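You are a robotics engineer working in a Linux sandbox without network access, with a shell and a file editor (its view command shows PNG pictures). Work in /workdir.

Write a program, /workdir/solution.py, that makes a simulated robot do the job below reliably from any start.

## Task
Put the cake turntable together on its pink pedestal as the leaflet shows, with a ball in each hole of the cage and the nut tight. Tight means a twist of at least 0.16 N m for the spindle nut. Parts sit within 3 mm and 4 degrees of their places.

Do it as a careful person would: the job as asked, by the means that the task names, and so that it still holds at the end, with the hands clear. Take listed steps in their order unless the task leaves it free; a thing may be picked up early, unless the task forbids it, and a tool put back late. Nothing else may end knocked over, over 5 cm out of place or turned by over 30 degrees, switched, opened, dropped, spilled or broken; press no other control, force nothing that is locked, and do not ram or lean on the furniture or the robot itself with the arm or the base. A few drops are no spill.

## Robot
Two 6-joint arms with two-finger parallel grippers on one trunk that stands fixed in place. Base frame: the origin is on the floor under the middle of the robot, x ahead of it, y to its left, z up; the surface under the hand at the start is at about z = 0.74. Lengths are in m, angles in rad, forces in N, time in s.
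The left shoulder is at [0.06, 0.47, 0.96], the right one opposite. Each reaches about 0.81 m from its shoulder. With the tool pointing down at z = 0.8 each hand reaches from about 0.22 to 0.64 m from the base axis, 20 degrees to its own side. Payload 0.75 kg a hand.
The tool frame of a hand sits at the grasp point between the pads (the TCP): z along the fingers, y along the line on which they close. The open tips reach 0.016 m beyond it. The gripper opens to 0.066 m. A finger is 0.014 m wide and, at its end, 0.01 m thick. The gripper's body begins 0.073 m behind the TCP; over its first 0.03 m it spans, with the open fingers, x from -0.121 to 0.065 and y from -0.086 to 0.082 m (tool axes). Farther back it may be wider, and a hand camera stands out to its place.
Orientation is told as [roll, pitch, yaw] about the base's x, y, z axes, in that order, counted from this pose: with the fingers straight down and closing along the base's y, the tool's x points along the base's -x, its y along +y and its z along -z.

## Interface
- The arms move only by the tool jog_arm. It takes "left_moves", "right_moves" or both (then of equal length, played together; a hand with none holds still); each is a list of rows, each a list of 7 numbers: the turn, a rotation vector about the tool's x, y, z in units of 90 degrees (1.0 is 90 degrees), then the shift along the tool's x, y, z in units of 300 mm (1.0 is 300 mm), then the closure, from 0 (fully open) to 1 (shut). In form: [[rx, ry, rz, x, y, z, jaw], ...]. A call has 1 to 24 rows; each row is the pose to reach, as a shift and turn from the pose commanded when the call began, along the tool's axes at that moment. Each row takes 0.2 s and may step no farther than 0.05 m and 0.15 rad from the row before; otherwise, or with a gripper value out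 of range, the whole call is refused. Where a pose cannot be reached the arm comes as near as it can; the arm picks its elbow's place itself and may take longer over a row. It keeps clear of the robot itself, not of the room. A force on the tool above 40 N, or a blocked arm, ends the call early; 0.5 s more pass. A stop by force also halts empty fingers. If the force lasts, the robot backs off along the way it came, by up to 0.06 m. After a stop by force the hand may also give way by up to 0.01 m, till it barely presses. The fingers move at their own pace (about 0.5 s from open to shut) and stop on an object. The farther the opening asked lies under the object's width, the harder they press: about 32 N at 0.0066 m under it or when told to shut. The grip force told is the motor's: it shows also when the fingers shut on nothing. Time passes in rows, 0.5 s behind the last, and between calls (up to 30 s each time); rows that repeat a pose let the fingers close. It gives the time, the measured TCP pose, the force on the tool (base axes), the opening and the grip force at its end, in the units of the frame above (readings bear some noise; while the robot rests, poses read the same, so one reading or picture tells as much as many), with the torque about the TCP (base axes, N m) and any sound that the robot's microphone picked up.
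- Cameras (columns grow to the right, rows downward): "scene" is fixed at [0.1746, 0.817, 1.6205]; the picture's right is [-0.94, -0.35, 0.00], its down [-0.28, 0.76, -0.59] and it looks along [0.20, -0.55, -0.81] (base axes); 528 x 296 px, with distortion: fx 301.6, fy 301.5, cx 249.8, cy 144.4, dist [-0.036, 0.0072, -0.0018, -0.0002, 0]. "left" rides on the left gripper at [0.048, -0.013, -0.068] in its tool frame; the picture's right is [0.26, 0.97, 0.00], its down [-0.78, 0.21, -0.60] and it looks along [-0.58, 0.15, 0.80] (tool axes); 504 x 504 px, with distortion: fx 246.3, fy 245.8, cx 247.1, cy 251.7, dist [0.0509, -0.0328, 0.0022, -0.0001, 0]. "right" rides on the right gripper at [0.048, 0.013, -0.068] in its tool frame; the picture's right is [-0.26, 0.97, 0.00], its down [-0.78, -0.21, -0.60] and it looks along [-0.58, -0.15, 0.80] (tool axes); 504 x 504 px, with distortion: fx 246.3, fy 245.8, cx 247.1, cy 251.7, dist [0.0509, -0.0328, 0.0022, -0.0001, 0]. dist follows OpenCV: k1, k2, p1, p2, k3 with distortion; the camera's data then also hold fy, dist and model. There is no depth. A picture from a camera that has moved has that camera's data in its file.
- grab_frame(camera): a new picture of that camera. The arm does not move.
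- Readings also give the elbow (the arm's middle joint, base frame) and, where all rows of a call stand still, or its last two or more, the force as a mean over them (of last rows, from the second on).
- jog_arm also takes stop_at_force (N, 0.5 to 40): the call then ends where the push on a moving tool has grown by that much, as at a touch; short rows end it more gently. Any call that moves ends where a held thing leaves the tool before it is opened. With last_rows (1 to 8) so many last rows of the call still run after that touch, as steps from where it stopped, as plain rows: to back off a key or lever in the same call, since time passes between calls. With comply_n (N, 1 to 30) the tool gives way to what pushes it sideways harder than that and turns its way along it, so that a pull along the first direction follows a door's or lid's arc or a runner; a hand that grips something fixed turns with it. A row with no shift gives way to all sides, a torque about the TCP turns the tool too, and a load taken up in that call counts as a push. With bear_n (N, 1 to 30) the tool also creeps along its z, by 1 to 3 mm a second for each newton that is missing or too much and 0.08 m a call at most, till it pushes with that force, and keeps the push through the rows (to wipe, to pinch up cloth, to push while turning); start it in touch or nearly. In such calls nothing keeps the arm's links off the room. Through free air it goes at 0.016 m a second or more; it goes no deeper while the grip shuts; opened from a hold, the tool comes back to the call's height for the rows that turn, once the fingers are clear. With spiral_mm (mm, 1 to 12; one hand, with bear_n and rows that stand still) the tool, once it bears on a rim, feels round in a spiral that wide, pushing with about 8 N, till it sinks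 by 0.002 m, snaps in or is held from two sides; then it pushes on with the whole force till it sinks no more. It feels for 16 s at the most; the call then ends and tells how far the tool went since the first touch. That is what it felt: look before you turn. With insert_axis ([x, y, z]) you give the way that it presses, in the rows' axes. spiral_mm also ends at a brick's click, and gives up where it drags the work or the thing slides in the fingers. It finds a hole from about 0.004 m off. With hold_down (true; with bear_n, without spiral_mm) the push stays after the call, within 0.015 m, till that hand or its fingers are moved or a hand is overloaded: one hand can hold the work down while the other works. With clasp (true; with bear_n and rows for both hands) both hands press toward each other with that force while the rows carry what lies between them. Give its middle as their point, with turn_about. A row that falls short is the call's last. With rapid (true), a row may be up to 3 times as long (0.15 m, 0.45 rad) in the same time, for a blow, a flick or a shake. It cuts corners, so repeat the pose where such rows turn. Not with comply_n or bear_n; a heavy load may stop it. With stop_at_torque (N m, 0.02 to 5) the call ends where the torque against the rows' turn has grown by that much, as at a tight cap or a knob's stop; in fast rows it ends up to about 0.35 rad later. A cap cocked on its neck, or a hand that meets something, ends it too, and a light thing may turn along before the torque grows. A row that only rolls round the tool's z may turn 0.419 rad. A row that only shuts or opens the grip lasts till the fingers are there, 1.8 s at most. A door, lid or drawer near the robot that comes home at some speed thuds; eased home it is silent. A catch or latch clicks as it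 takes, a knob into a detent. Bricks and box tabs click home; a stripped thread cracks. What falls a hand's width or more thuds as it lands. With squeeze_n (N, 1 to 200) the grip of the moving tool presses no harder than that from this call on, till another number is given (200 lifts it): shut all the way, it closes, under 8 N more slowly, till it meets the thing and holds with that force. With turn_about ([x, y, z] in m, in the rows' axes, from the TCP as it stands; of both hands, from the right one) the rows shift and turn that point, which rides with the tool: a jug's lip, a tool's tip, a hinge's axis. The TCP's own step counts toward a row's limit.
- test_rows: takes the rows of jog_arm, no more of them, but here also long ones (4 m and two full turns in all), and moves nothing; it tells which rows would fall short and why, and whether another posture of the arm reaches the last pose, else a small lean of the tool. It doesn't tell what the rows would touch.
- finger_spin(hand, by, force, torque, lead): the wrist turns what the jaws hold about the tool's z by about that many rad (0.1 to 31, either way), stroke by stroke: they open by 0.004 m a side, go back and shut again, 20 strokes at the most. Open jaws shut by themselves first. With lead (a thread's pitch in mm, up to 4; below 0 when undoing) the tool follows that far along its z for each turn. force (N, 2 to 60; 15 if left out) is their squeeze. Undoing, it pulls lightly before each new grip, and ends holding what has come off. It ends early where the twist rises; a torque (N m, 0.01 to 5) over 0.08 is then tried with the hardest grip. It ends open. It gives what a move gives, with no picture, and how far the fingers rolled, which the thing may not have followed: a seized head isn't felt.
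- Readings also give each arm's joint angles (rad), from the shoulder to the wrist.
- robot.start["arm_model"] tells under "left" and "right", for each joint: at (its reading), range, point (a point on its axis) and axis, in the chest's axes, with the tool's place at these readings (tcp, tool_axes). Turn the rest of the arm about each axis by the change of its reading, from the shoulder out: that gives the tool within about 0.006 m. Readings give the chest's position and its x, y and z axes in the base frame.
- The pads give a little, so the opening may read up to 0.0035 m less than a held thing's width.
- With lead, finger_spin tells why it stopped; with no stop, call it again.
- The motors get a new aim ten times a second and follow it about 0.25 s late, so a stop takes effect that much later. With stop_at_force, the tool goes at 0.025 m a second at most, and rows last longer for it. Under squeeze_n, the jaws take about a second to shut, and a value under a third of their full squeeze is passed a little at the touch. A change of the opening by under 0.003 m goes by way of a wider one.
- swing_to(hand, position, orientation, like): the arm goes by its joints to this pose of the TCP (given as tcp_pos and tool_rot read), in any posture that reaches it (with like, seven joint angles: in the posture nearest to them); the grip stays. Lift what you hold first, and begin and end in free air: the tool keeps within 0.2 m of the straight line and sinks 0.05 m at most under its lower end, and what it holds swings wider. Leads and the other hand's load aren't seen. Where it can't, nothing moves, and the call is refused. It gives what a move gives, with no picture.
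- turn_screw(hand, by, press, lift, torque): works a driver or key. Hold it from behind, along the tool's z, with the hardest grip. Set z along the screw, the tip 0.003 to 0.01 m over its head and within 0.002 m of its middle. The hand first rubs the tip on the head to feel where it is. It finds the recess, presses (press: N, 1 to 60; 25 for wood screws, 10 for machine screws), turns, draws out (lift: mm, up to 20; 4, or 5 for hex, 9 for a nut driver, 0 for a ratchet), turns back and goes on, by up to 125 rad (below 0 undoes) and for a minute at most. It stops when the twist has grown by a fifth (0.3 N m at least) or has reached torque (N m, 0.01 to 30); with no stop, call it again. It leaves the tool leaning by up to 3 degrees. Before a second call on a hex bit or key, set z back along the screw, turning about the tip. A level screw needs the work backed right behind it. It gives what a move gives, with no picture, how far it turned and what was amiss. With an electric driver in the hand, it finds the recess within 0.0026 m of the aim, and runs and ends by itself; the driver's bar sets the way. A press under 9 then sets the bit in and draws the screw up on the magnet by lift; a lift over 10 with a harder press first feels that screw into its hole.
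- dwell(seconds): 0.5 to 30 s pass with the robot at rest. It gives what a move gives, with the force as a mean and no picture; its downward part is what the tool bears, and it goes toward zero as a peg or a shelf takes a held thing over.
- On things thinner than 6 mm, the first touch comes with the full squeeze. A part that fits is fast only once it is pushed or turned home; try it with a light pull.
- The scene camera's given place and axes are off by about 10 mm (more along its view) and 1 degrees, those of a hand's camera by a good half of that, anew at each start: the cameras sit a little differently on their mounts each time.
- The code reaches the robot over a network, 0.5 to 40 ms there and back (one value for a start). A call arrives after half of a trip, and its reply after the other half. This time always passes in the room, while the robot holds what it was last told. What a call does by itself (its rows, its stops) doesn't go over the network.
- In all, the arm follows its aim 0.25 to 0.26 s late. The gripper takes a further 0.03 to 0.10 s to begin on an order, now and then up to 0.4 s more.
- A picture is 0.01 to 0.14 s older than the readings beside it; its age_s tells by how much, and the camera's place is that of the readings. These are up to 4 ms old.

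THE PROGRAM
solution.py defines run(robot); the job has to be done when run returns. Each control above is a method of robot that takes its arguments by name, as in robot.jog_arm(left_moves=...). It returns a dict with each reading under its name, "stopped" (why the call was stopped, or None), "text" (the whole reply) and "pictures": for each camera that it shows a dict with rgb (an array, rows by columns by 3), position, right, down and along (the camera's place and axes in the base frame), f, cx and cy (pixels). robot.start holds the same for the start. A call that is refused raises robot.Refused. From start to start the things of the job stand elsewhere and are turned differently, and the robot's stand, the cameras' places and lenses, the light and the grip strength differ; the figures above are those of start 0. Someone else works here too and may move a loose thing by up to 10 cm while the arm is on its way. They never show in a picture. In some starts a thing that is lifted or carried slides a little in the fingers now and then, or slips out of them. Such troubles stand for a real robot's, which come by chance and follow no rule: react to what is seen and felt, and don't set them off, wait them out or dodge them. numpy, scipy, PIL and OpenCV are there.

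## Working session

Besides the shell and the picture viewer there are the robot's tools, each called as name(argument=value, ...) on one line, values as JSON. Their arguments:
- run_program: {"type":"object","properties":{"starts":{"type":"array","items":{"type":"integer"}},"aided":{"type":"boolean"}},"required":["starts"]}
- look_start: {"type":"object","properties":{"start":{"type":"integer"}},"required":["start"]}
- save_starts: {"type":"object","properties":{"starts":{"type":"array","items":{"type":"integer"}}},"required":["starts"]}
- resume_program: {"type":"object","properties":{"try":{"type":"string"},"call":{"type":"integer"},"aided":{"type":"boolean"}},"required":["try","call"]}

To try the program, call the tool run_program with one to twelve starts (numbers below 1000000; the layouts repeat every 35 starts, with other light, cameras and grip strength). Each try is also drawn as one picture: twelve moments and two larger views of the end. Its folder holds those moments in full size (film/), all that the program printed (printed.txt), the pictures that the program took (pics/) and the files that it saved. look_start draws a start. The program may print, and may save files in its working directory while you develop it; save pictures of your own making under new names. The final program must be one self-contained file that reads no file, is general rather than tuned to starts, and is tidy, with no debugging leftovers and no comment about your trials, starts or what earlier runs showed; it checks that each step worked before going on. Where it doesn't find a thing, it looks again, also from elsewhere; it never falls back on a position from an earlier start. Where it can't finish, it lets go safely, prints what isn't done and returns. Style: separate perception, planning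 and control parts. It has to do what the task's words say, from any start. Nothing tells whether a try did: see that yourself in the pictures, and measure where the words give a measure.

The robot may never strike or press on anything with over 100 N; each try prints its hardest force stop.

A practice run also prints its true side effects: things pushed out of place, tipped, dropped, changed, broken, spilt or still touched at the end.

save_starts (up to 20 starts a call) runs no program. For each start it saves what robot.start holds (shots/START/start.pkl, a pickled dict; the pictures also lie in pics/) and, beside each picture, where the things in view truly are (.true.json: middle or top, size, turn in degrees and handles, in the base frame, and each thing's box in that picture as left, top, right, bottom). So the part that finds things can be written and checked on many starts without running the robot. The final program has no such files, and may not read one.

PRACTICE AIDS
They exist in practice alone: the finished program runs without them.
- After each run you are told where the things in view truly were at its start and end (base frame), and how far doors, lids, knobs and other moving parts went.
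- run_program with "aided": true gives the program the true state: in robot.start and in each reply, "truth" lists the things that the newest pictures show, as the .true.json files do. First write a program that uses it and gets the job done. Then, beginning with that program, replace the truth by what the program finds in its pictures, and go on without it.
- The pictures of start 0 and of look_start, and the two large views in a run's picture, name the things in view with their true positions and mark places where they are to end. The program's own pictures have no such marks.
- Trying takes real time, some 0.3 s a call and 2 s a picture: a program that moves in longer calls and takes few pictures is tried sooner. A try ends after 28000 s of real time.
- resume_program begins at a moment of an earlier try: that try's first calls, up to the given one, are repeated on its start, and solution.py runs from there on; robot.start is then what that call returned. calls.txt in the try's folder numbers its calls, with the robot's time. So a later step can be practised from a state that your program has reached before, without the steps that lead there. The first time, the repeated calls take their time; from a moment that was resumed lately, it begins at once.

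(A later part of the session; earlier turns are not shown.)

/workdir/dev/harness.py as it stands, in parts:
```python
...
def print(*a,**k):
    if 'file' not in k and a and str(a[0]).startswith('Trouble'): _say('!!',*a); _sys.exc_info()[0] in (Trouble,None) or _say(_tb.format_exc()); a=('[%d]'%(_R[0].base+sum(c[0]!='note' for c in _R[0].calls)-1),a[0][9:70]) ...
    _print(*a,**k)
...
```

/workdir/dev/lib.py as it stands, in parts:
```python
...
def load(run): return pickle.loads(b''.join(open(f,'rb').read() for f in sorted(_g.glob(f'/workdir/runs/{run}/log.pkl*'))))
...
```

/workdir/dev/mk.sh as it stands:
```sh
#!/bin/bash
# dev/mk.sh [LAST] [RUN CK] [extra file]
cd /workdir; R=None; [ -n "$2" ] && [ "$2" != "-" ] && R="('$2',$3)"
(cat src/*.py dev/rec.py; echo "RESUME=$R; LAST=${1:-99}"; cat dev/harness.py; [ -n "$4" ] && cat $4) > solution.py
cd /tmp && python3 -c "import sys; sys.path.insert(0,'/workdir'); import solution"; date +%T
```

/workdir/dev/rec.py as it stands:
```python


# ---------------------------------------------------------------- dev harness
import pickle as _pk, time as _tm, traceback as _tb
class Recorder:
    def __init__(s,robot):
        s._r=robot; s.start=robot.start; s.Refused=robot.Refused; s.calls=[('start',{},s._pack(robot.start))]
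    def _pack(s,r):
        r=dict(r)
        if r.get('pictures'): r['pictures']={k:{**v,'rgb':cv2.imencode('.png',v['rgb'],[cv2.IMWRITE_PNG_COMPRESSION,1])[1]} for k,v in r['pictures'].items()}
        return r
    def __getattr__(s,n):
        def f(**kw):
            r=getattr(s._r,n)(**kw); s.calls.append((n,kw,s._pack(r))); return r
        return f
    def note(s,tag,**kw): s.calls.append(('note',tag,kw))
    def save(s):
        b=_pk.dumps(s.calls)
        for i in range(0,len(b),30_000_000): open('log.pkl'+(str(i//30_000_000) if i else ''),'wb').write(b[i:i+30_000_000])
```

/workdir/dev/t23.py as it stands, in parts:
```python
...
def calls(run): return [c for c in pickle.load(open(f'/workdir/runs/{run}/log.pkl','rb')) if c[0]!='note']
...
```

run_program(starts=[258,259,260,261,262,263,264,265,266,267,268,269])

```text
start 258: the program ran to its end; ended at 1110 s after 689 calls; force stops 0; side effects: none; picture: runs/045_start258/film.png
truly, at the start (base frame, m): turntable pedestal middle [0.536, 0.226, 0.794], turned -168.0 degrees; brass bush middle [0.373, 0.612, 0.765], turned 139.0 degrees; ball cage middle [0.43, -0.04, 0.753], turned -90.0 degrees; steel ball middle [0.606, -0.22, 0.753], turned 30.0 degrees; steel ball middle [0.572, -0.182, 0.753], turned -78.0 degrees; steel ball middle [0.714, -0.239, 0.749], turned 74.0 degrees; steel ball middle [0.403, 0.059, 0.749], turned 0.0 degrees; steel ball middle [0.415, -0.274, 0.749], turned 48.0 degrees; steel ball middle [0.314, -0.095, 0.749], turned -114.0 degrees; bearing disc middle [0.593, -0.07, 0.754], turned -90.0 degrees; turntable platter middle [0.545, 0.547, 0.789], turned -88.0 degrees; spindle nut middle [0.333, 0.211, 0.746], turned -62.0 degrees; bearing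 tray middle [0.51, -0.095, 0.746], turned -90.0 degrees
truly, at the end (base frame, m): turntable pedestal middle [0.538, 0.225, 0.794], turned -168.0 degrees; turntable platter middle [0.539, 0.225, 0.839], turned -114.0 degrees; platter tray middle [0.497, 0.546, 0.772], turned -88.0 degrees
The turntable is together.

start 259: the program ran to its end; ended at 1121 s after 690 calls; force stops 1, the hardest at 40 N; side effects: none; picture: runs/045_start259/film.png
truly, at the start (base frame, m): turntable pedestal middle [0.4, 0.291, 0.794], turned -169.0 degrees; brass bush middle [0.576, 0.292, 0.761], turned -58.0 degrees; ball cage middle [0.38, 0.01, 0.753], turned -90.0 degrees; steel ball middle [0.595, -0.132, 0.753], turned -63.0 degrees; steel ball middle [0.358, -0.131, 0.753], turned -93.0 degrees; steel ball middle [0.482, -0.257, 0.749], turned -108.0 degrees; steel ball middle [0.31, -0.166, 0.753], turned 21.0 degrees; steel ball middle [0.317, 0.152, 0.749], turned 17.0 degrees; steel ball middle [0.359, -0.226, 0.749], turned 6.0 degrees; bearing disc middle [0.54, 0.01, 0.754], turned -90.0 degrees; turntable platter middle [0.491, 0.584, 0.789], turned -87.0 degrees; spindle nut middle [0.293, 0.592, 0.75], turned 11.0 degrees; bearing tray middle [0.46, -0.045, 0.746], turned -90.0 degrees
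truly, at the end (base frame, m): turntable pedestal middle [0.401, 0.29, 0.794], turned -169.0 degrees; ball cage middle [0.401, 0.289, 0.804], turned -62.0 degrees; steel ball middle [0.375, 0.25, 0.804], turned 47.0 degrees; bearing disc middle [0.4, 0.29, 0.824], turned 32.0 degrees; turntable platter middle [0.4, 0.29, 0.839], turned -121.0 degrees; platter tray middle [0.442, 0.583, 0.772], turned -86.0 degrees
Trouble: the left arm stopped short (stopped in row 1 (left hand): the force on the tool passed its limit at 40 N (the readings are from after the stop); the commanded pose is now the measured one).
The turntable is together.

start 260: the program ran to its end; ended at 1171 s after 726 calls; force stops 0; side effects: none; picture: runs/045_start260/film.png
truly, at the start (base frame, m): turntable pedestal middle [0.481, 0.276, 0.794], turned -68.0 degrees; brass bush middle [0.287, 0.28, 0.761], turned -152.0 degrees; ball cage middle [0.344, 0.008, 0.753], turned -67.0 degrees; steel ball middle [0.355, -0.109, 0.753], turned 1.0 degrees; steel ball middle [0.653, -0.132, 0.749], turned -5.0 degrees; steel ball middle [0.327, -0.152, 0.753], turned 62.0 degrees; steel ball middle [0.374, -0.216, 0.749], turned -178.0 degrees; steel ball middle [0.529, -0.243, 0.749], turned 176.0 degrees; steel ball middle [0.436, -0.141, 0.753], turned 177.0 degrees; bearing disc middle [0.526, 0.012, 0.754], turned -91.0 degrees; turntable platter middle [0.373, 0.67, 0.763], turned -37.0 degrees; spindle nut middle [0.329, 0.341, 0.746], turned 165.0 degrees; bearing tray middle [0.445, -0.041, 0.746], turned -91.0 degrees; turntable leaflet middle [0.742, 0.26, 0.873], turned -90.0 degrees; platter tray middle [0.45, 0.603, 0.772], turned -89.0 degrees
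truly, at the end (base frame, m): turntable pedestal middle [0.481, 0.275, 0.794], turned -68.0 degrees; turntable platter middle [0.482, 0.275, 0.839], turned -63.0 degrees; platter tray middle [0.45, 0.603, 0.772], turned -89.0 degrees
Trouble: the left arm stopped short (stopped in row 6 (left hand): the held thing left the tool; the commanded pose is now the measured one).
The turntable is together.

start 261: the program ran to its end; ended at 1426 s after 833 calls; force stops 0; side effects: none; picture: runs/045_start261/film.png
truly, at the start (base frame, m): turntable pedestal middle [0.458, 0.209, 0.794], turned 3.0 degrees; brass bush middle [0.608, 0.267, 0.761], turned 113.0 degrees; ball cage middle [0.38, -0.04, 0.753], turned -90.0 degrees; steel ball middle [0.386, 0.083, 0.749], turned 116.0 degrees; steel ball middle [0.537, 0.089, 0.749], turned -87.0 degrees; steel ball middle [0.484, 0.089, 0.749], turned -12.0 degrees; steel ball middle [0.432, -0.294, 0.749], turned -60.0 degrees; steel ball middle [0.556, -0.162, 0.753], turned 118.0 degrees; steel ball middle [0.503, -0.147, 0.753], turned 11.0 degrees; bearing disc middle [0.544, -0.028, 0.754], turned 22.0 degrees; turntable platter middle [0.373, 0.512, 0.763], turned 87.0 degrees; spindle nut middle [0.351, 0.337, 0.746], turned -168.0 degrees; bearing tray middle [0.46, -0.095, 0.746], turned -90.0 degrees
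truly, at the end (base frame, m): turntable pedestal middle [0.391, 0.227, 0.794], turned 9.0 degrees; turntable platter middle [0.391, 0.226, 0.839], turned 83.0 degrees; platter tray middle [0.457, 0.53, 0.772], turned -88.0 degrees
Trouble: the left arm stopped short (stopped in row 8 (left hand): the held thing left the tool; the commanded pose is now the measured one).
Trouble: the fingers met something beside the bush.
Trouble: the fingers met something beside the bush.
Trouble: the fingers met something beside the bush.
Trouble: the pedestal is not where it was.
Trouble: the bush is out of reach.
Trouble: the left arm stopped short (stopped in row 6 (left hand): the held thing left the tool; the commanded pose is now the measured one).
Trouble: the left arm stopped short (stopped in row 2 (left hand): the held thing left the tool; the commanded pose is now the measured one).
The turntable is together.

start 262: the program ran to its end; ended at 1045 s after 636 calls; force stops 0; side effects: none; picture: runs/045_start262/film.png
truly, at the start (base frame, m): turntable pedestal middle [0.363, 0.071, 0.794], turned 132.0 degrees; brass bush middle [0.539, 0.036, 0.761], turned 57.0 degrees; ball cage middle [0.38, -0.19, 0.753], turned -90.0 degrees; steel ball middle [0.597, -0.067, 0.749], turned 177.0 degrees; steel ball middle [0.586, -0.427, 0.749], turned -37.0 degrees; steel ball middle [0.519, -0.408, 0.749], turned 73.0 degrees; steel ball middle [0.279, -0.164, 0.749], turned -170.0 degrees; steel ball middle [0.531, -0.351, 0.753], turned -80.0 degrees; steel ball middle [0.598, -0.322, 0.753], turned 3.0 degrees; bearing disc middle [0.54, -0.19, 0.754], turned -90.0 degrees; turntable platter middle [0.505, 0.365, 0.789], turned -90.0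 degrees; spindle nut middle [0.264, 0.312, 0.746], turned -166.0 degrees; bearing tray middle [0.46, -0.245, 0.746], turned -90.0 degrees; platter tray middle [0.46, 0.365, 0.772], turned -90.0 degrees; turntable leaflet middle [0.742, 0.06, 0.873], turned -90.0 degrees
truly, at the end (base frame, m): turntable pedestal middle [0.364, 0.07, 0.794], turned 132.0 degrees; turntable platter middle [0.365, 0.07, 0.839], turned -136.0 degrees; platter tray middle [0.458, 0.366, 0.772], turned -90.0 degrees; bearing tray middle [0.46, -0.245, 0.746], turned -90.0 degrees
The turntable is together.

start 263: the program ran to its end; ended at 1134 s after 709 calls; force stops 0; side effects: none; picture: runs/045_start263/film.png
truly, at the start (base frame, m): turntable pedestal middle [0.476, 0.192, 0.794], turned 90.0 degrees; brass bush middle [0.467, 0.413, 0.765], turned -43.0 degrees; ball cage middle [0.356, -0.037, 0.753], turned -169.0 degrees; steel ball middle [0.362, 0.179, 0.749], turned 2.0 degrees; steel ball middle [0.29, -0.272, 0.749], turned -76.0 degrees; steel ball middle [0.419, -0.277, 0.749], turned -138.0 degrees; steel ball middle [0.48, -0.278, 0.749], turned 38.0 degrees; steel ball middle [0.556, -0.272, 0.749], turned 79.0 degrees; steel ball middle [0.396, -0.179, 0.753], turned 111.0 degrees; bearing disc middle [0.529, -0.028, 0.754], turned -89.0 degrees; turntable platter middle [0.406, 0.597, 0.763], turned 167.0 degrees; spindle nut middle [0.343, 0.309, 0.746], turned -86.0 degrees; bearing tray middle [0.449, -0.084, 0.746], turned -89.0 degrees; platter tray middle [0.452, 0.498, 0.772], turned -89.0 degrees; turntable leaflet middle [0.744, 0.196, 0.873], turned -91.0 degrees
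truly, at the end (base frame, m): turntable pedestal middle [0.477, 0.191, 0.794], turned 90.0 degrees; turntable platter middle [0.478, 0.19, 0.839], turned 157.0 degrees; platter tray middle [0.452, 0.497, 0.772], turned -89.0 degrees
The turntable is together.

start 264: the program ran to its end; ended at 997 s after 639 calls; force stops 0; side effects: none; picture: runs/045_start264/film.png
truly, at the start (base frame, m): turntable pedestal middle [0.46, 0.241, 0.794], turned 117.0 degrees; brass bush middle [0.287, 0.347, 0.761], turned 146.0 degrees; ball cage middle [0.38, 0.01, 0.753], turned -90.0 degrees; steel ball middle [0.265, -0.029, 0.749], turned 120.0 degrees; steel ball middle [0.273, 0.122, 0.749], turned -49.0 degrees; steel ball middle [0.445, -0.254, 0.749], turned -62.0 degrees; steel ball middle [0.349, -0.257, 0.749], turned 60.0 degrees; steel ball middle [0.617, 0.18, 0.749], turned -88.0 degrees; steel ball middle [0.607, -0.223, 0.749], turned -146.0 degrees; bearing disc middle [0.54, 0.01, 0.754], turned -90.0 degrees; turntable platter middle [0.494, 0.588, 0.789], turned -88.0 degrees; spindle nut middle [0.461, 0.398, 0.746], turned -60.0 degrees; bearing tray middle [0.46, -0.045, 0.746], turned -90.0 degrees; turntable leaflet middle [0.742, 0.26, 0.873], turned -90.0 degrees
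truly, at the end (base frame, m): turntable pedestal middle [0.462, 0.24, 0.794], turned 117.0 degrees; turntable platter middle [0.464, 0.24, 0.839], turned -119.0 degrees; platter tray middle [0.445, 0.588, 0.772], turned -88.0 degrees
The turntable is together.

start 265: the program ran to its end; ended at 1081 s after 673 calls; force stops 0; side effects: none; picture: runs/045_start265/film.png
truly, at the start (base frame, m): turntable pedestal middle [0.535, 0.129, 0.794], turned 136.0 degrees; brass bush middle [0.555, 0.285, 0.761], turned 89.0 degrees; ball cage middle [0.427, -0.072, 0.753], turned -4.0 degrees; steel ball middle [0.426, -0.339, 0.749], turned 4.0 degrees; steel ball middle [0.649, -0.193, 0.753], turned 161.0 degrees; steel ball middle [0.551, -0.232, 0.756], turned 159.0 degrees; steel ball middle [0.353, 0.146, 0.749], turned -16.0 degrees; steel ball middle [0.486, -0.301, 0.749], turned 46.0 degrees; steel ball middle [0.445, -0.223, 0.753], turned 123.0 degrees; bearing disc middle [0.59, -0.09, 0.754], turned -90.0 degrees; turntable platter middle [0.555, 0.465, 0.789], turned -90.0 degrees; spindle nut middle [0.319, 0.537, 0.746], turned -16.0 degrees; bearing tray middle [0.51, -0.145, 0.746], turned -90.0 degrees
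truly, at the end (base frame, m): turntable pedestal middle [0.511, 0.144, 0.794], turned 131.0 degrees; turntable platter middle [0.513, 0.143, 0.839], turned -116.0 degrees; platter tray middle [0.504, 0.468, 0.772], turned -90.0 degrees
The turntable is together.

start 266: the program ran to its end; ended at 1048 s after 668 calls; force stops 0; side effects: none; picture: runs/045_start266/film.png
truly, at the start (base frame, m): turntable pedestal middle [0.562, 0.203, 0.794], turned -87.0 degrees; brass bush middle [0.456, 0.357, 0.761], turned -107.0 degrees; ball cage middle [0.43, 0.01, 0.753], turned -90.0 degrees; steel ball middle [0.338, 0.189, 0.749], turned -38.0 degrees; steel ball middle [0.544, -0.136, 0.756], turned -2.0 degrees; steel ball middle [0.518, -0.08, 0.753], turned 60.0 degrees; steel ball middle [0.316, -0.158, 0.749], turned -128.0 degrees; steel ball middle [0.448, -0.254, 0.749], turned -156.0 degrees; steel ball middle [0.39, 0.18, 0.749], turned -111.0 degrees; bearing disc middle [0.59, 0.01, 0.754], turned -90.0 degrees; turntable platter middle [0.426, 0.682, 0.763], turned -113.0 degrees; spindle nut middle [0.391, 0.273, 0.746], turned 6.0 degrees; bearing tray middle [0.51, -0.045, 0.746], turned -90.0 degrees
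truly, at the end (base frame, m): turntable pedestal middle [0.563, 0.203, 0.794], turned -87.0 degrees; turntable platter middle [0.563, 0.202, 0.839], turned -157.0 degrees; platter tray middle [0.502, 0.597, 0.772], turned -88.0 degrees
The turntable is together.

start 267: the program ran to its end; ended at 946 s after 621 calls; force stops 0; side effects: none; picture: runs/045_start267/film.png
truly, at the start (base frame, m): turntable pedestal middle [0.363, 0.284, 0.794], turned 88.0 degrees; brass bush middle [0.584, 0.456, 0.765], turned -36.0 degrees; ball cage middle [0.38, 0.01, 0.753], turned -90.0 degrees; steel ball middle [0.554, 0.18, 0.749], turned -121.0 degrees; steel ball middle [0.487, 0.27, 0.749], turned 175.0 degrees; steel ball middle [0.47, -0.146, 0.753], turned 96.0 degrees; steel ball middle [0.55, -0.119, 0.753], turned 14.0 degrees; steel ball middle [0.459, -0.254, 0.749], turned -104.0 degrees; steel ball middle [0.578, 0.111, 0.749], turned 167.0 degrees; bearing disc middle [0.54, 0.01, 0.754], turned -90.0 degrees; turntable platter middle [0.38, 0.668, 0.763], turned -145.0 degrees; spindle nut middle [0.59, 0.254, 0.746], turned -74.0 degrees; bearing tray middle [0.46, -0.045, 0.746], turned -90.0 degrees; platter tray middle [0.449, 0.567, 0.772], turned -90.0 degrees; turntable leaflet middle [0.747, 0.269, 0.873], turned -91.0 degrees
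truly, at the end (base frame, m): turntable pedestal middle [0.364, 0.283, 0.794], turned 88.0 degrees; ball cage middle [0.364, 0.283, 0.804], turned -70.0 degrees; turntable platter middle [0.364, 0.281, 0.839], turned 165.0 degrees; platter tray middle [0.449, 0.567, 0.772], turned -90.0 degrees
The turntable is together.

start 268: the program ran to its end; ended at 1075 s after 662 calls; force stops 0; side effects: none; picture: runs/045_start268/film.png
truly, at the start (base frame, m): turntable pedestal middle [0.428, 0.215, 0.794], turned 2.0 degrees; brass bush middle [0.3, 0.181, 0.761], turned -101.0 degrees; ball cage middle [0.37, -0.037, 0.753], turned 24.0 degrees; steel ball middle [0.491, -0.27, 0.749], turned -19.0 degrees; steel ball middle [0.49, 0.098, 0.749], turned -146.0 degrees; steel ball middle [0.39, -0.294, 0.749], turned 0.0 degrees; steel ball middle [0.257, -0.117, 0.749], turned -133.0 degrees; steel ball middle [0.342, -0.22, 0.753], turned 30.0 degrees; steel ball middle [0.457, -0.191, 0.753], turned 147.0 degrees; bearing disc middle [0.54, -0.04, 0.754], turned -90.0 degrees; turntable platter middle [0.395, 0.595, 0.763], turned -29.0 degrees; spindle nut middle [0.575, 0.201, 0.746], turned 148.0 degrees; bearing tray middle [0.46, -0.095, 0.746], turned -90.0 degrees
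truly, at the end (base frame, m): turntable pedestal middle [0.429, 0.214, 0.794], turned 2.0 degrees; ball cage middle [0.429, 0.214, 0.804], turned 54.0 degrees; steel ball middle [0.401, 0.176, 0.804], turned -7.0 degrees; steel ball middle [0.448, 0.171, 0.804], turned 64.0 degrees; bearing disc middle [0.429, 0.215, 0.824], turned -98.0 degrees; turntable platter middle [0.43, 0.214, 0.839], turned -52.0 degrees; platter tray middle [0.452, 0.511, 0.772], turned -93.0 degrees
The turntable is together.

start 269: the program ran to its end; ended at 1203 s after 705 calls; force stops 0; side effects: none; picture: runs/045_start269/film.png
truly, at the start (base frame, m): turntable pedestal middle [0.369, 0.228, 0.794], turned -2.0 degrees; brass bush middle [0.347, 0.648, 0.765], turned -37.0 degrees; ball cage middle [0.375, -0.004, 0.753], turned -160.0 degrees; steel ball middle [0.563, -0.086, 0.753], turned 36.0 degrees; steel ball middle [0.564, 0.122, 0.749], turned 162.0 degrees; steel ball middle [0.559, -0.232, 0.749], turned -118.0 degrees; steel ball middle [0.522, 0.224, 0.749], turned 138.0 degrees; steel ball middle [0.587, -0.126, 0.753], turned -13.0 degrees; steel ball middle [0.38, -0.216, 0.749], turned 150.0 degrees; bearing disc middle [0.54, 0.01, 0.754], turned -90.0 degrees; turntable platter middle [0.38, 0.488, 0.763], turned -1.0 degrees; bearing tray middle [0.46, -0.045, 0.746], turned -90.0 degrees
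truly, at the end (base frame, m): turntable pedestal middle [0.369, 0.228, 0.794], turned -2.0 degrees; turntable platter middle [0.369, 0.227, 0.839], turned -29.0 degrees; platter tray middle [0.448, 0.576, 0.772], turned -90.0 degrees
Trouble: no nut can be found.
The turntable is together.
```

View /workdir/runs/045_start261/film.png

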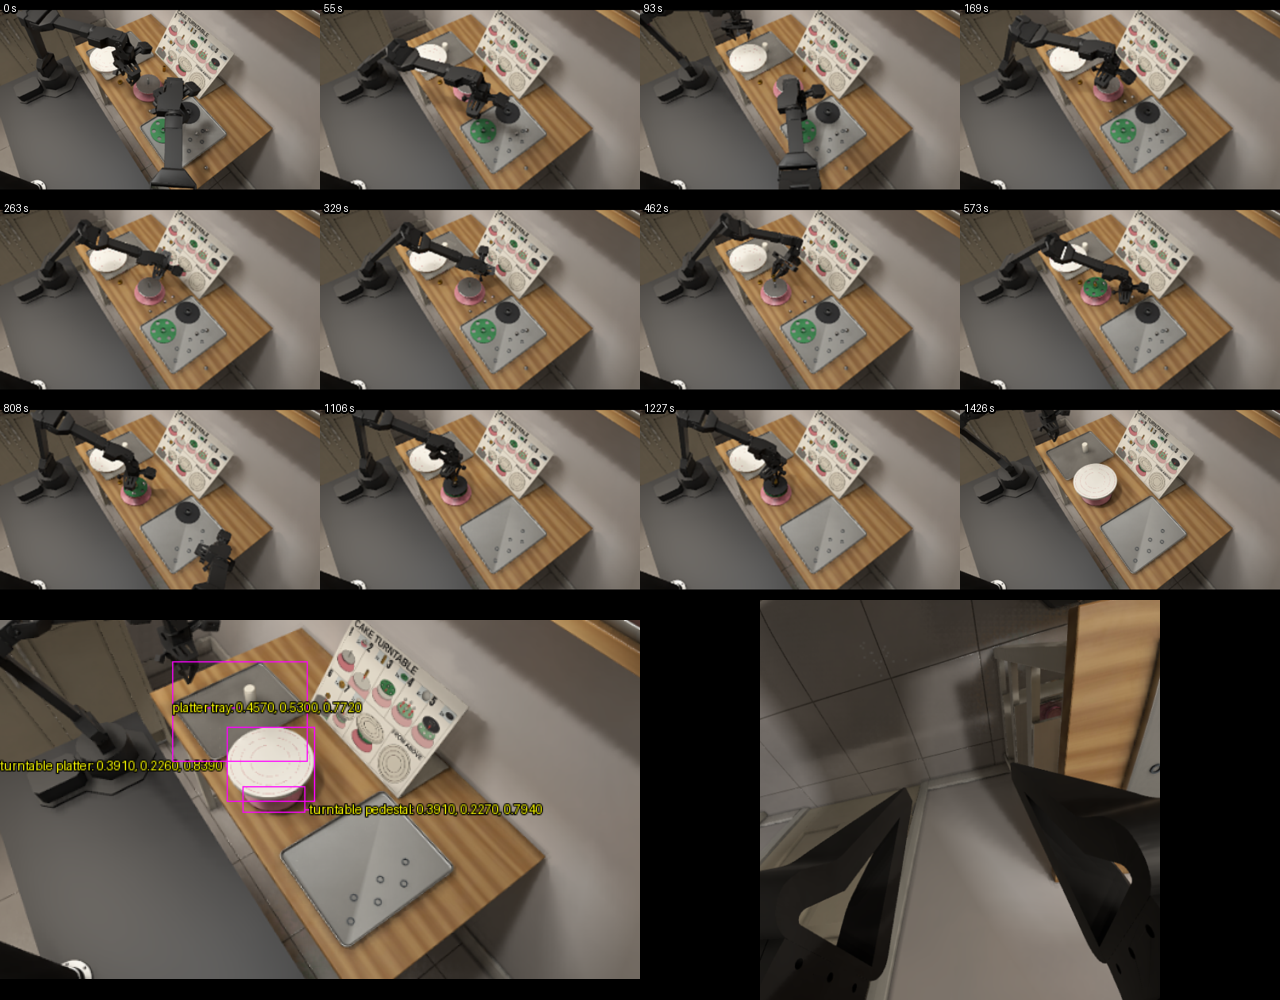

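```bash
cd /workdir; cp solution.py old/final_045.py; ls runs/045_start261 runs/045_start261/pics | head -30; ls runs/045_start261/pics | wc -l; awk '{print $4}' runs/045_start261/calls.txt | sort | uniq -c; grep -n "stop" runs/045_start261/calls.txt | head; cat runs/045_start261/pics/$(ls runs/045_start261/pics | grep json | sed -n 30p)
```

```text
runs/045_start261:
calls.txt
film
film.png
pics
printed.txt
solution.py

runs/045_start261/pics:
000_left.json
000_left.png
000_right.json
000_right.png
000_scene.json
000_scene.png
005_left.json
005_left.png
007_left.json
007_left.png
010_left.json
010_left.png
014_left.json
014_left.png
016_left.json
016_left.png
020_left.json
020_left.png
022_left.json
022_left.png
025_left.json
288
    141 grab_frame
    687 jog_arm
      5 swing_to
{"position": [0.354, -0.2437, 1.0492], "right": [0.7512, 0.6599, -0.0157], "down": [0.5726, -0.6396, 0.513], "along": [0.3284, -0.3944, -0.8582], "f": 246.3, "cx": 247.1, "cy": 251.7, "fy": 245.8, "dist": [0.0509, -0.0328, 0.0022, -0.0001, 0], "model": "radial", "age_s": 0.055}
```

```bash
cd /workdir; cat > dev/sheet.py <<'EOF'
import sys,glob,os,cv2,numpy as np,json
run=sys.argv[1]; lo,hi=int(sys.argv[2]),int(sys.argv[3]); SZ=int(os.environ.get('SZ',250)); NC=int(os.environ.get('NC',6))
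times={int(l.split()[0]):l.split()[1] for l in open(f'runs/{run}/calls.txt')}
fs=[f for f in sorted(glob.glob(f'runs/{run}/pics/*.png')) if lo<=int(os.path.basename(f).split('_')[0])<=hi][::int(os.environ.get('EV',1))]
ims=[]
for f in fs:
    im=cv2.resize(cv2.imread(f),(SZ,SZ),interpolation=cv2.INTER_AREA); n=os.path.basename(f)[:-4]
    cv2.putText(im,n+' '+times.get(int(n.split('_')[0])-1,''),(2,12),0,.42,(0,255,255),1); ims.append(im)
ims+=[0*ims[0]]*(-len(ims)%NC)
cv2.imwrite('view/a.png',np.vstack([np.hstack(ims[i:i+NC]) for i in range(0,len(ims),NC)])); print(len(fs))
EOF
awk '$2>110 && $2<480' runs/045_start261/calls.txt | awk '{printf "%s:%s%s ", $1, $2, substr($4,1,1)}'; python3 dev/sheet.py 045_start261 44 135
```

```text
44:132.5j 45:133.8j 46:139.2j 47:140.8j 48:140.8g 49:142.7j 50:142.7g 51:144.3j 52:146.1j 53:147.6j 54:149.4j 55:151.5j 56:153.0j 57:153.8s 58:158.7j 59:158.7g 60:161.1j 61:161.1g 62:163.7j 63:163.7g 64:166.1j 65:166.2g 66:168.6j 67:168.7g 68:172.7j 69:172.7g 70:175.0j 71:175.0g 72:179.4j 73:181.8j 74:181.8g 75:183.8j 76:183.9g 77:208.1j 78:212.3j 79:212.3g 80:214.1j 81:214.2g 82:216.2j 83:217.7j 84:219.1j 85:220.8j 86:222.3j 87:223.9j 88:229.3j 89:230.8j 90:232.6j 91:234.5j 92:236.9j 93:236.9g 94:242.8j 95:243.7j 96:243.8g 97:245.6j 98:245.6g 99:247.2j 100:248.8j 101:250.1j 102:252.1j 103:253.6j 104:255.4j 105:263.3j 106:267.1j 107:267.1g 108:268.9j 109:269.0g 110:270.8j 111:272.7j 112:274.5j 113:278.8j 114:278.8g 115:280.6j 116:280.6g 117:282.5j 118:284.2j 119:286.0j 120:294.3j 121:297.9j 122:297.9g 123:299.7j 124:299.7g 125:301.5j 126:303.1j 127:304.4j 128:306.4j 129:307.9j 130:309.3j 131:310.8j 132:312.6j 133:318.1j 134:320.2j 135:320.2g 136:325.7j 137:329.4j 138:332.0j 139:334.4j 140:336.3j 141:341.7j 142:345.9j 143:345.9g 144:349.9j 145:349.9g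 146:353.9j 147:353.9g 148:361.7j 149:363.7j 150:363.7g 151:367.7j 152:367.7g 153:372.1j 154:372.1g 155:381.2j 156:381.2g 157:383.1j 158:383.1g 159:385.1j 160:386.9j 161:388.4j 162:393.8j 163:395.3j 164:396.6j 165:398.6j 166:401.0j 167:401.0g 168:410.5j 169:411.7j 170:411.7g 171:413.6j 172:413.7g 173:415.3j 174:416.9j 175:418.2j 176:420.2j 177:421.7j 178:423.3j 179:425.0j 180:430.6j 181:432.7j 182:432.7g 183:434.6j 184:434.6g 185:436.2j 186:437.6j 187:439.0j 188:440.8j 189:442.3j 190:443.7j 191:445.4j 192:447.0j 193:448.5j 194:450.1j 195:451.6j 196:453.2j 197:454.7j 198:456.3j 199:457.6j 200:460.0j 201:460.0g 202:461.9j 203:463.2j 204:464.5j 205:466.3j 206:467.8j 207:469.2j 208:470.9j 209:472.5j 210:474.2j 211:475.8j 212:477.4j 213:478.9j 23
```

View /workdir/view/a.png

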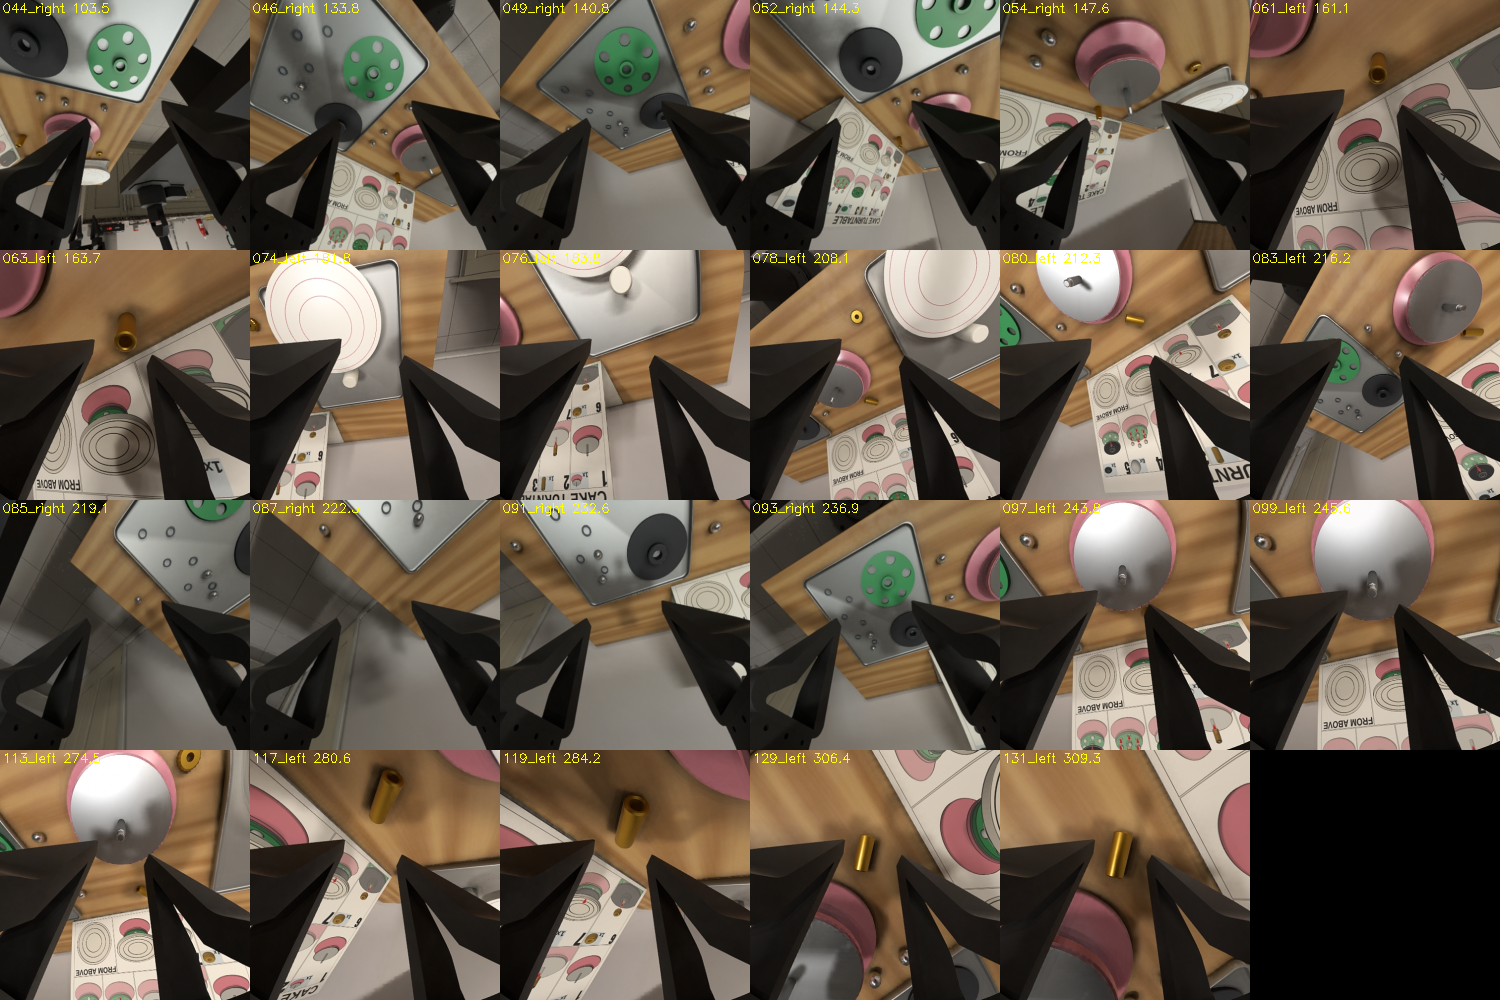

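```bash
cd /workdir; cat > dev/verify.py <<'EOF'
import sys,glob,os,cv2,numpy as np,json
# per try: last top view of the open cage, and last close view of the nut on the disc
def green(im):
    b,g,r=[im[...,i].astype(int) for i in range(3)]; return (g>1.35*r)&(g>1.15*b)&(g>35)
def brass(im):
    b,g,r=[im[...,i].astype(float) for i in range(3)]; return (b<.33*g)&(g>.62*r)&(r>50)
def crop(im,c,h,S):
    p=cv2.copyMakeBorder(im,h,h,h,h,0); return cv2.resize(p[int(c[1]):int(c[1])+2*h,int(c[0]):int(c[0])+2*h],(S,S),interpolation=cv2.INTER_CUBIC)
tiles=[]; S=250
for run in sys.argv[1:]:
    fs=sorted(glob.glob(f'runs/{run}/pics/*_[lr]*.png'),key=lambda f:int(os.path.basename(f).split('_')[0])); cage=nut=None
    for f in fs:
        im=cv2.imread(f); j=json.load(open(f[:-3]+'json')); g=green(im); z=j['position'][2]
        if g.sum()>3500 and .985<z<1.04: cage=(f,im,np.median(np.argwhere(g),0)[::-1])
        m=brass(im); m[:150]=0; m[400:]=0; m[:,:170]=0; m[:,380:]=0
        if m.sum()>350 and .94<z<.985 and j['along'][2]<-.7: nut=(f,im,np.median(np.argwhere(m),0)[::-1])
    for t,h in ((cage,85),(nut,70)):
        im=crop(t[1],t[2],h,S) if t else np.zeros((S,S,3),np.uint8); im=np.uint8(255*(im/255.)**.75)
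        cv2.putText(im,run[-3:]+' '+(os.path.basename(t[0])[:-4] if t else ''),(2,12),0,.45,(0,255,255),1); tiles.append(im)
tiles+=[0*tiles[0]]*(-len(tiles)%6)
cv2.imwrite('view/a.png',np.vstack([np.hstack(tiles[i:i+6]) for i in range(0,len(tiles),6)]))
EOF
python3 dev/verify.py $(cd runs; ls -d 045_*)
```

```text
(no output)
```

View /workdir/view/a.png

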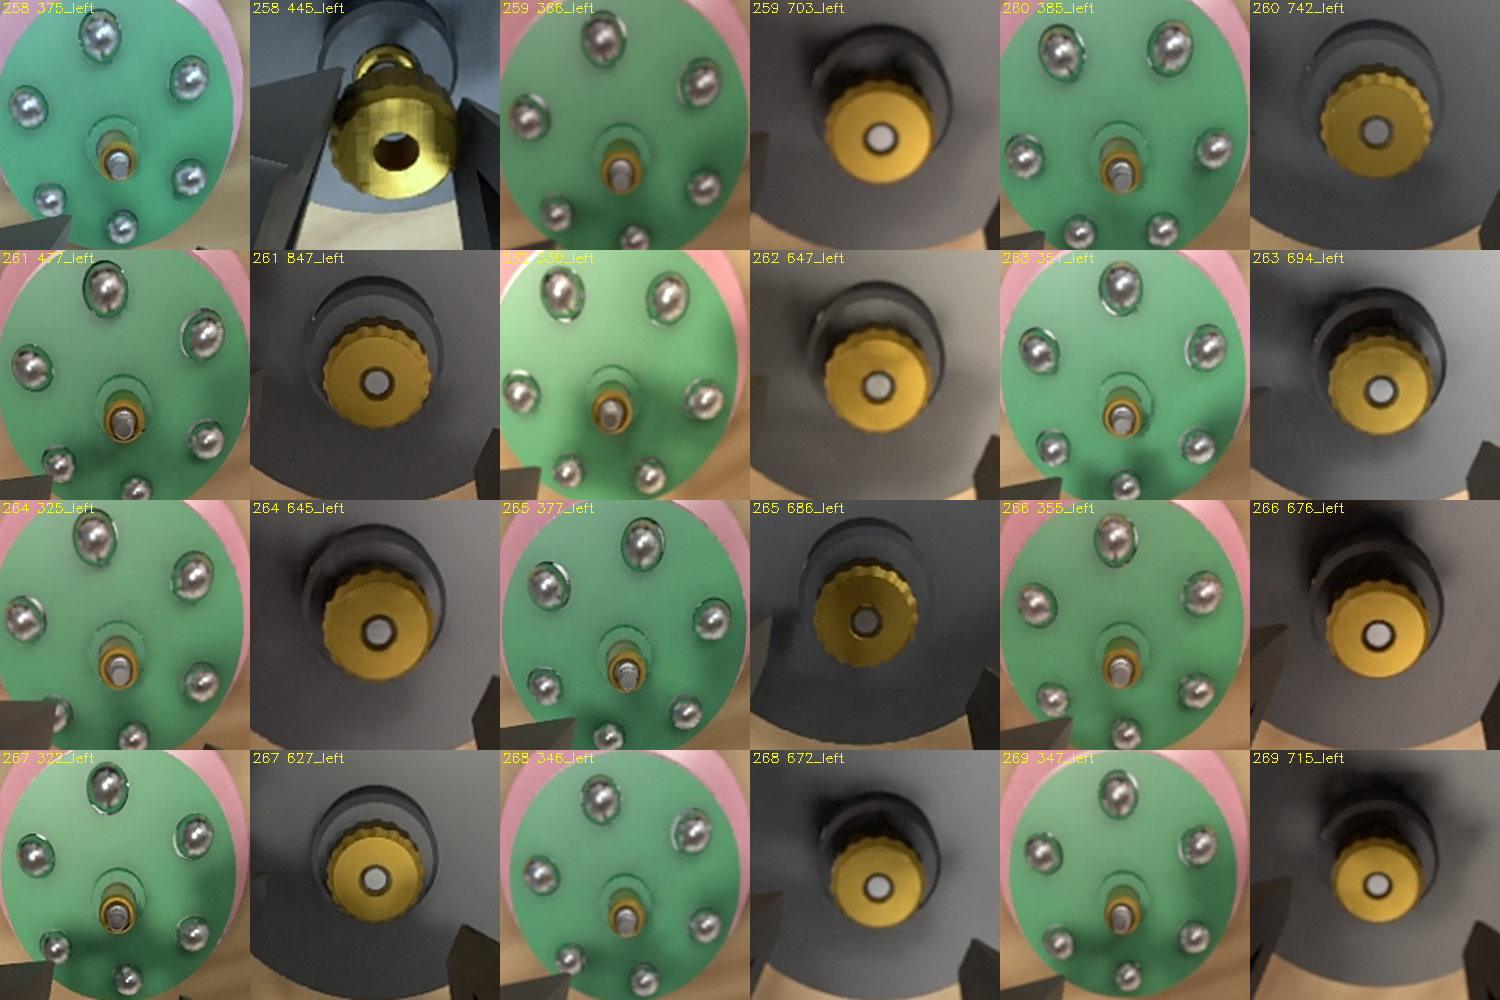

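```bash
cd /workdir; ls runs/045_start258/pics | grep png | sort -n | tail -22 | tr '\n' ' '; SZ=250 NC=6 python3 dev/sheet.py 045_start258 640 730; export OMP_NUM_THREADS=1; dev/mk.sh 99
```

```text
435_left.png 443_left.png 445_left.png 474_left.png 478_left.png 480_left.png 484_left.png 517_left.png 550_left.png 586_left.png 625_left.png 654_left.png 688_left.png 702_left.png 705_left.png 712_left.png 717_left.png 720_left.png 723_left.png 727_left.png 731_left.png 740_left.png 9
03:08:59
```

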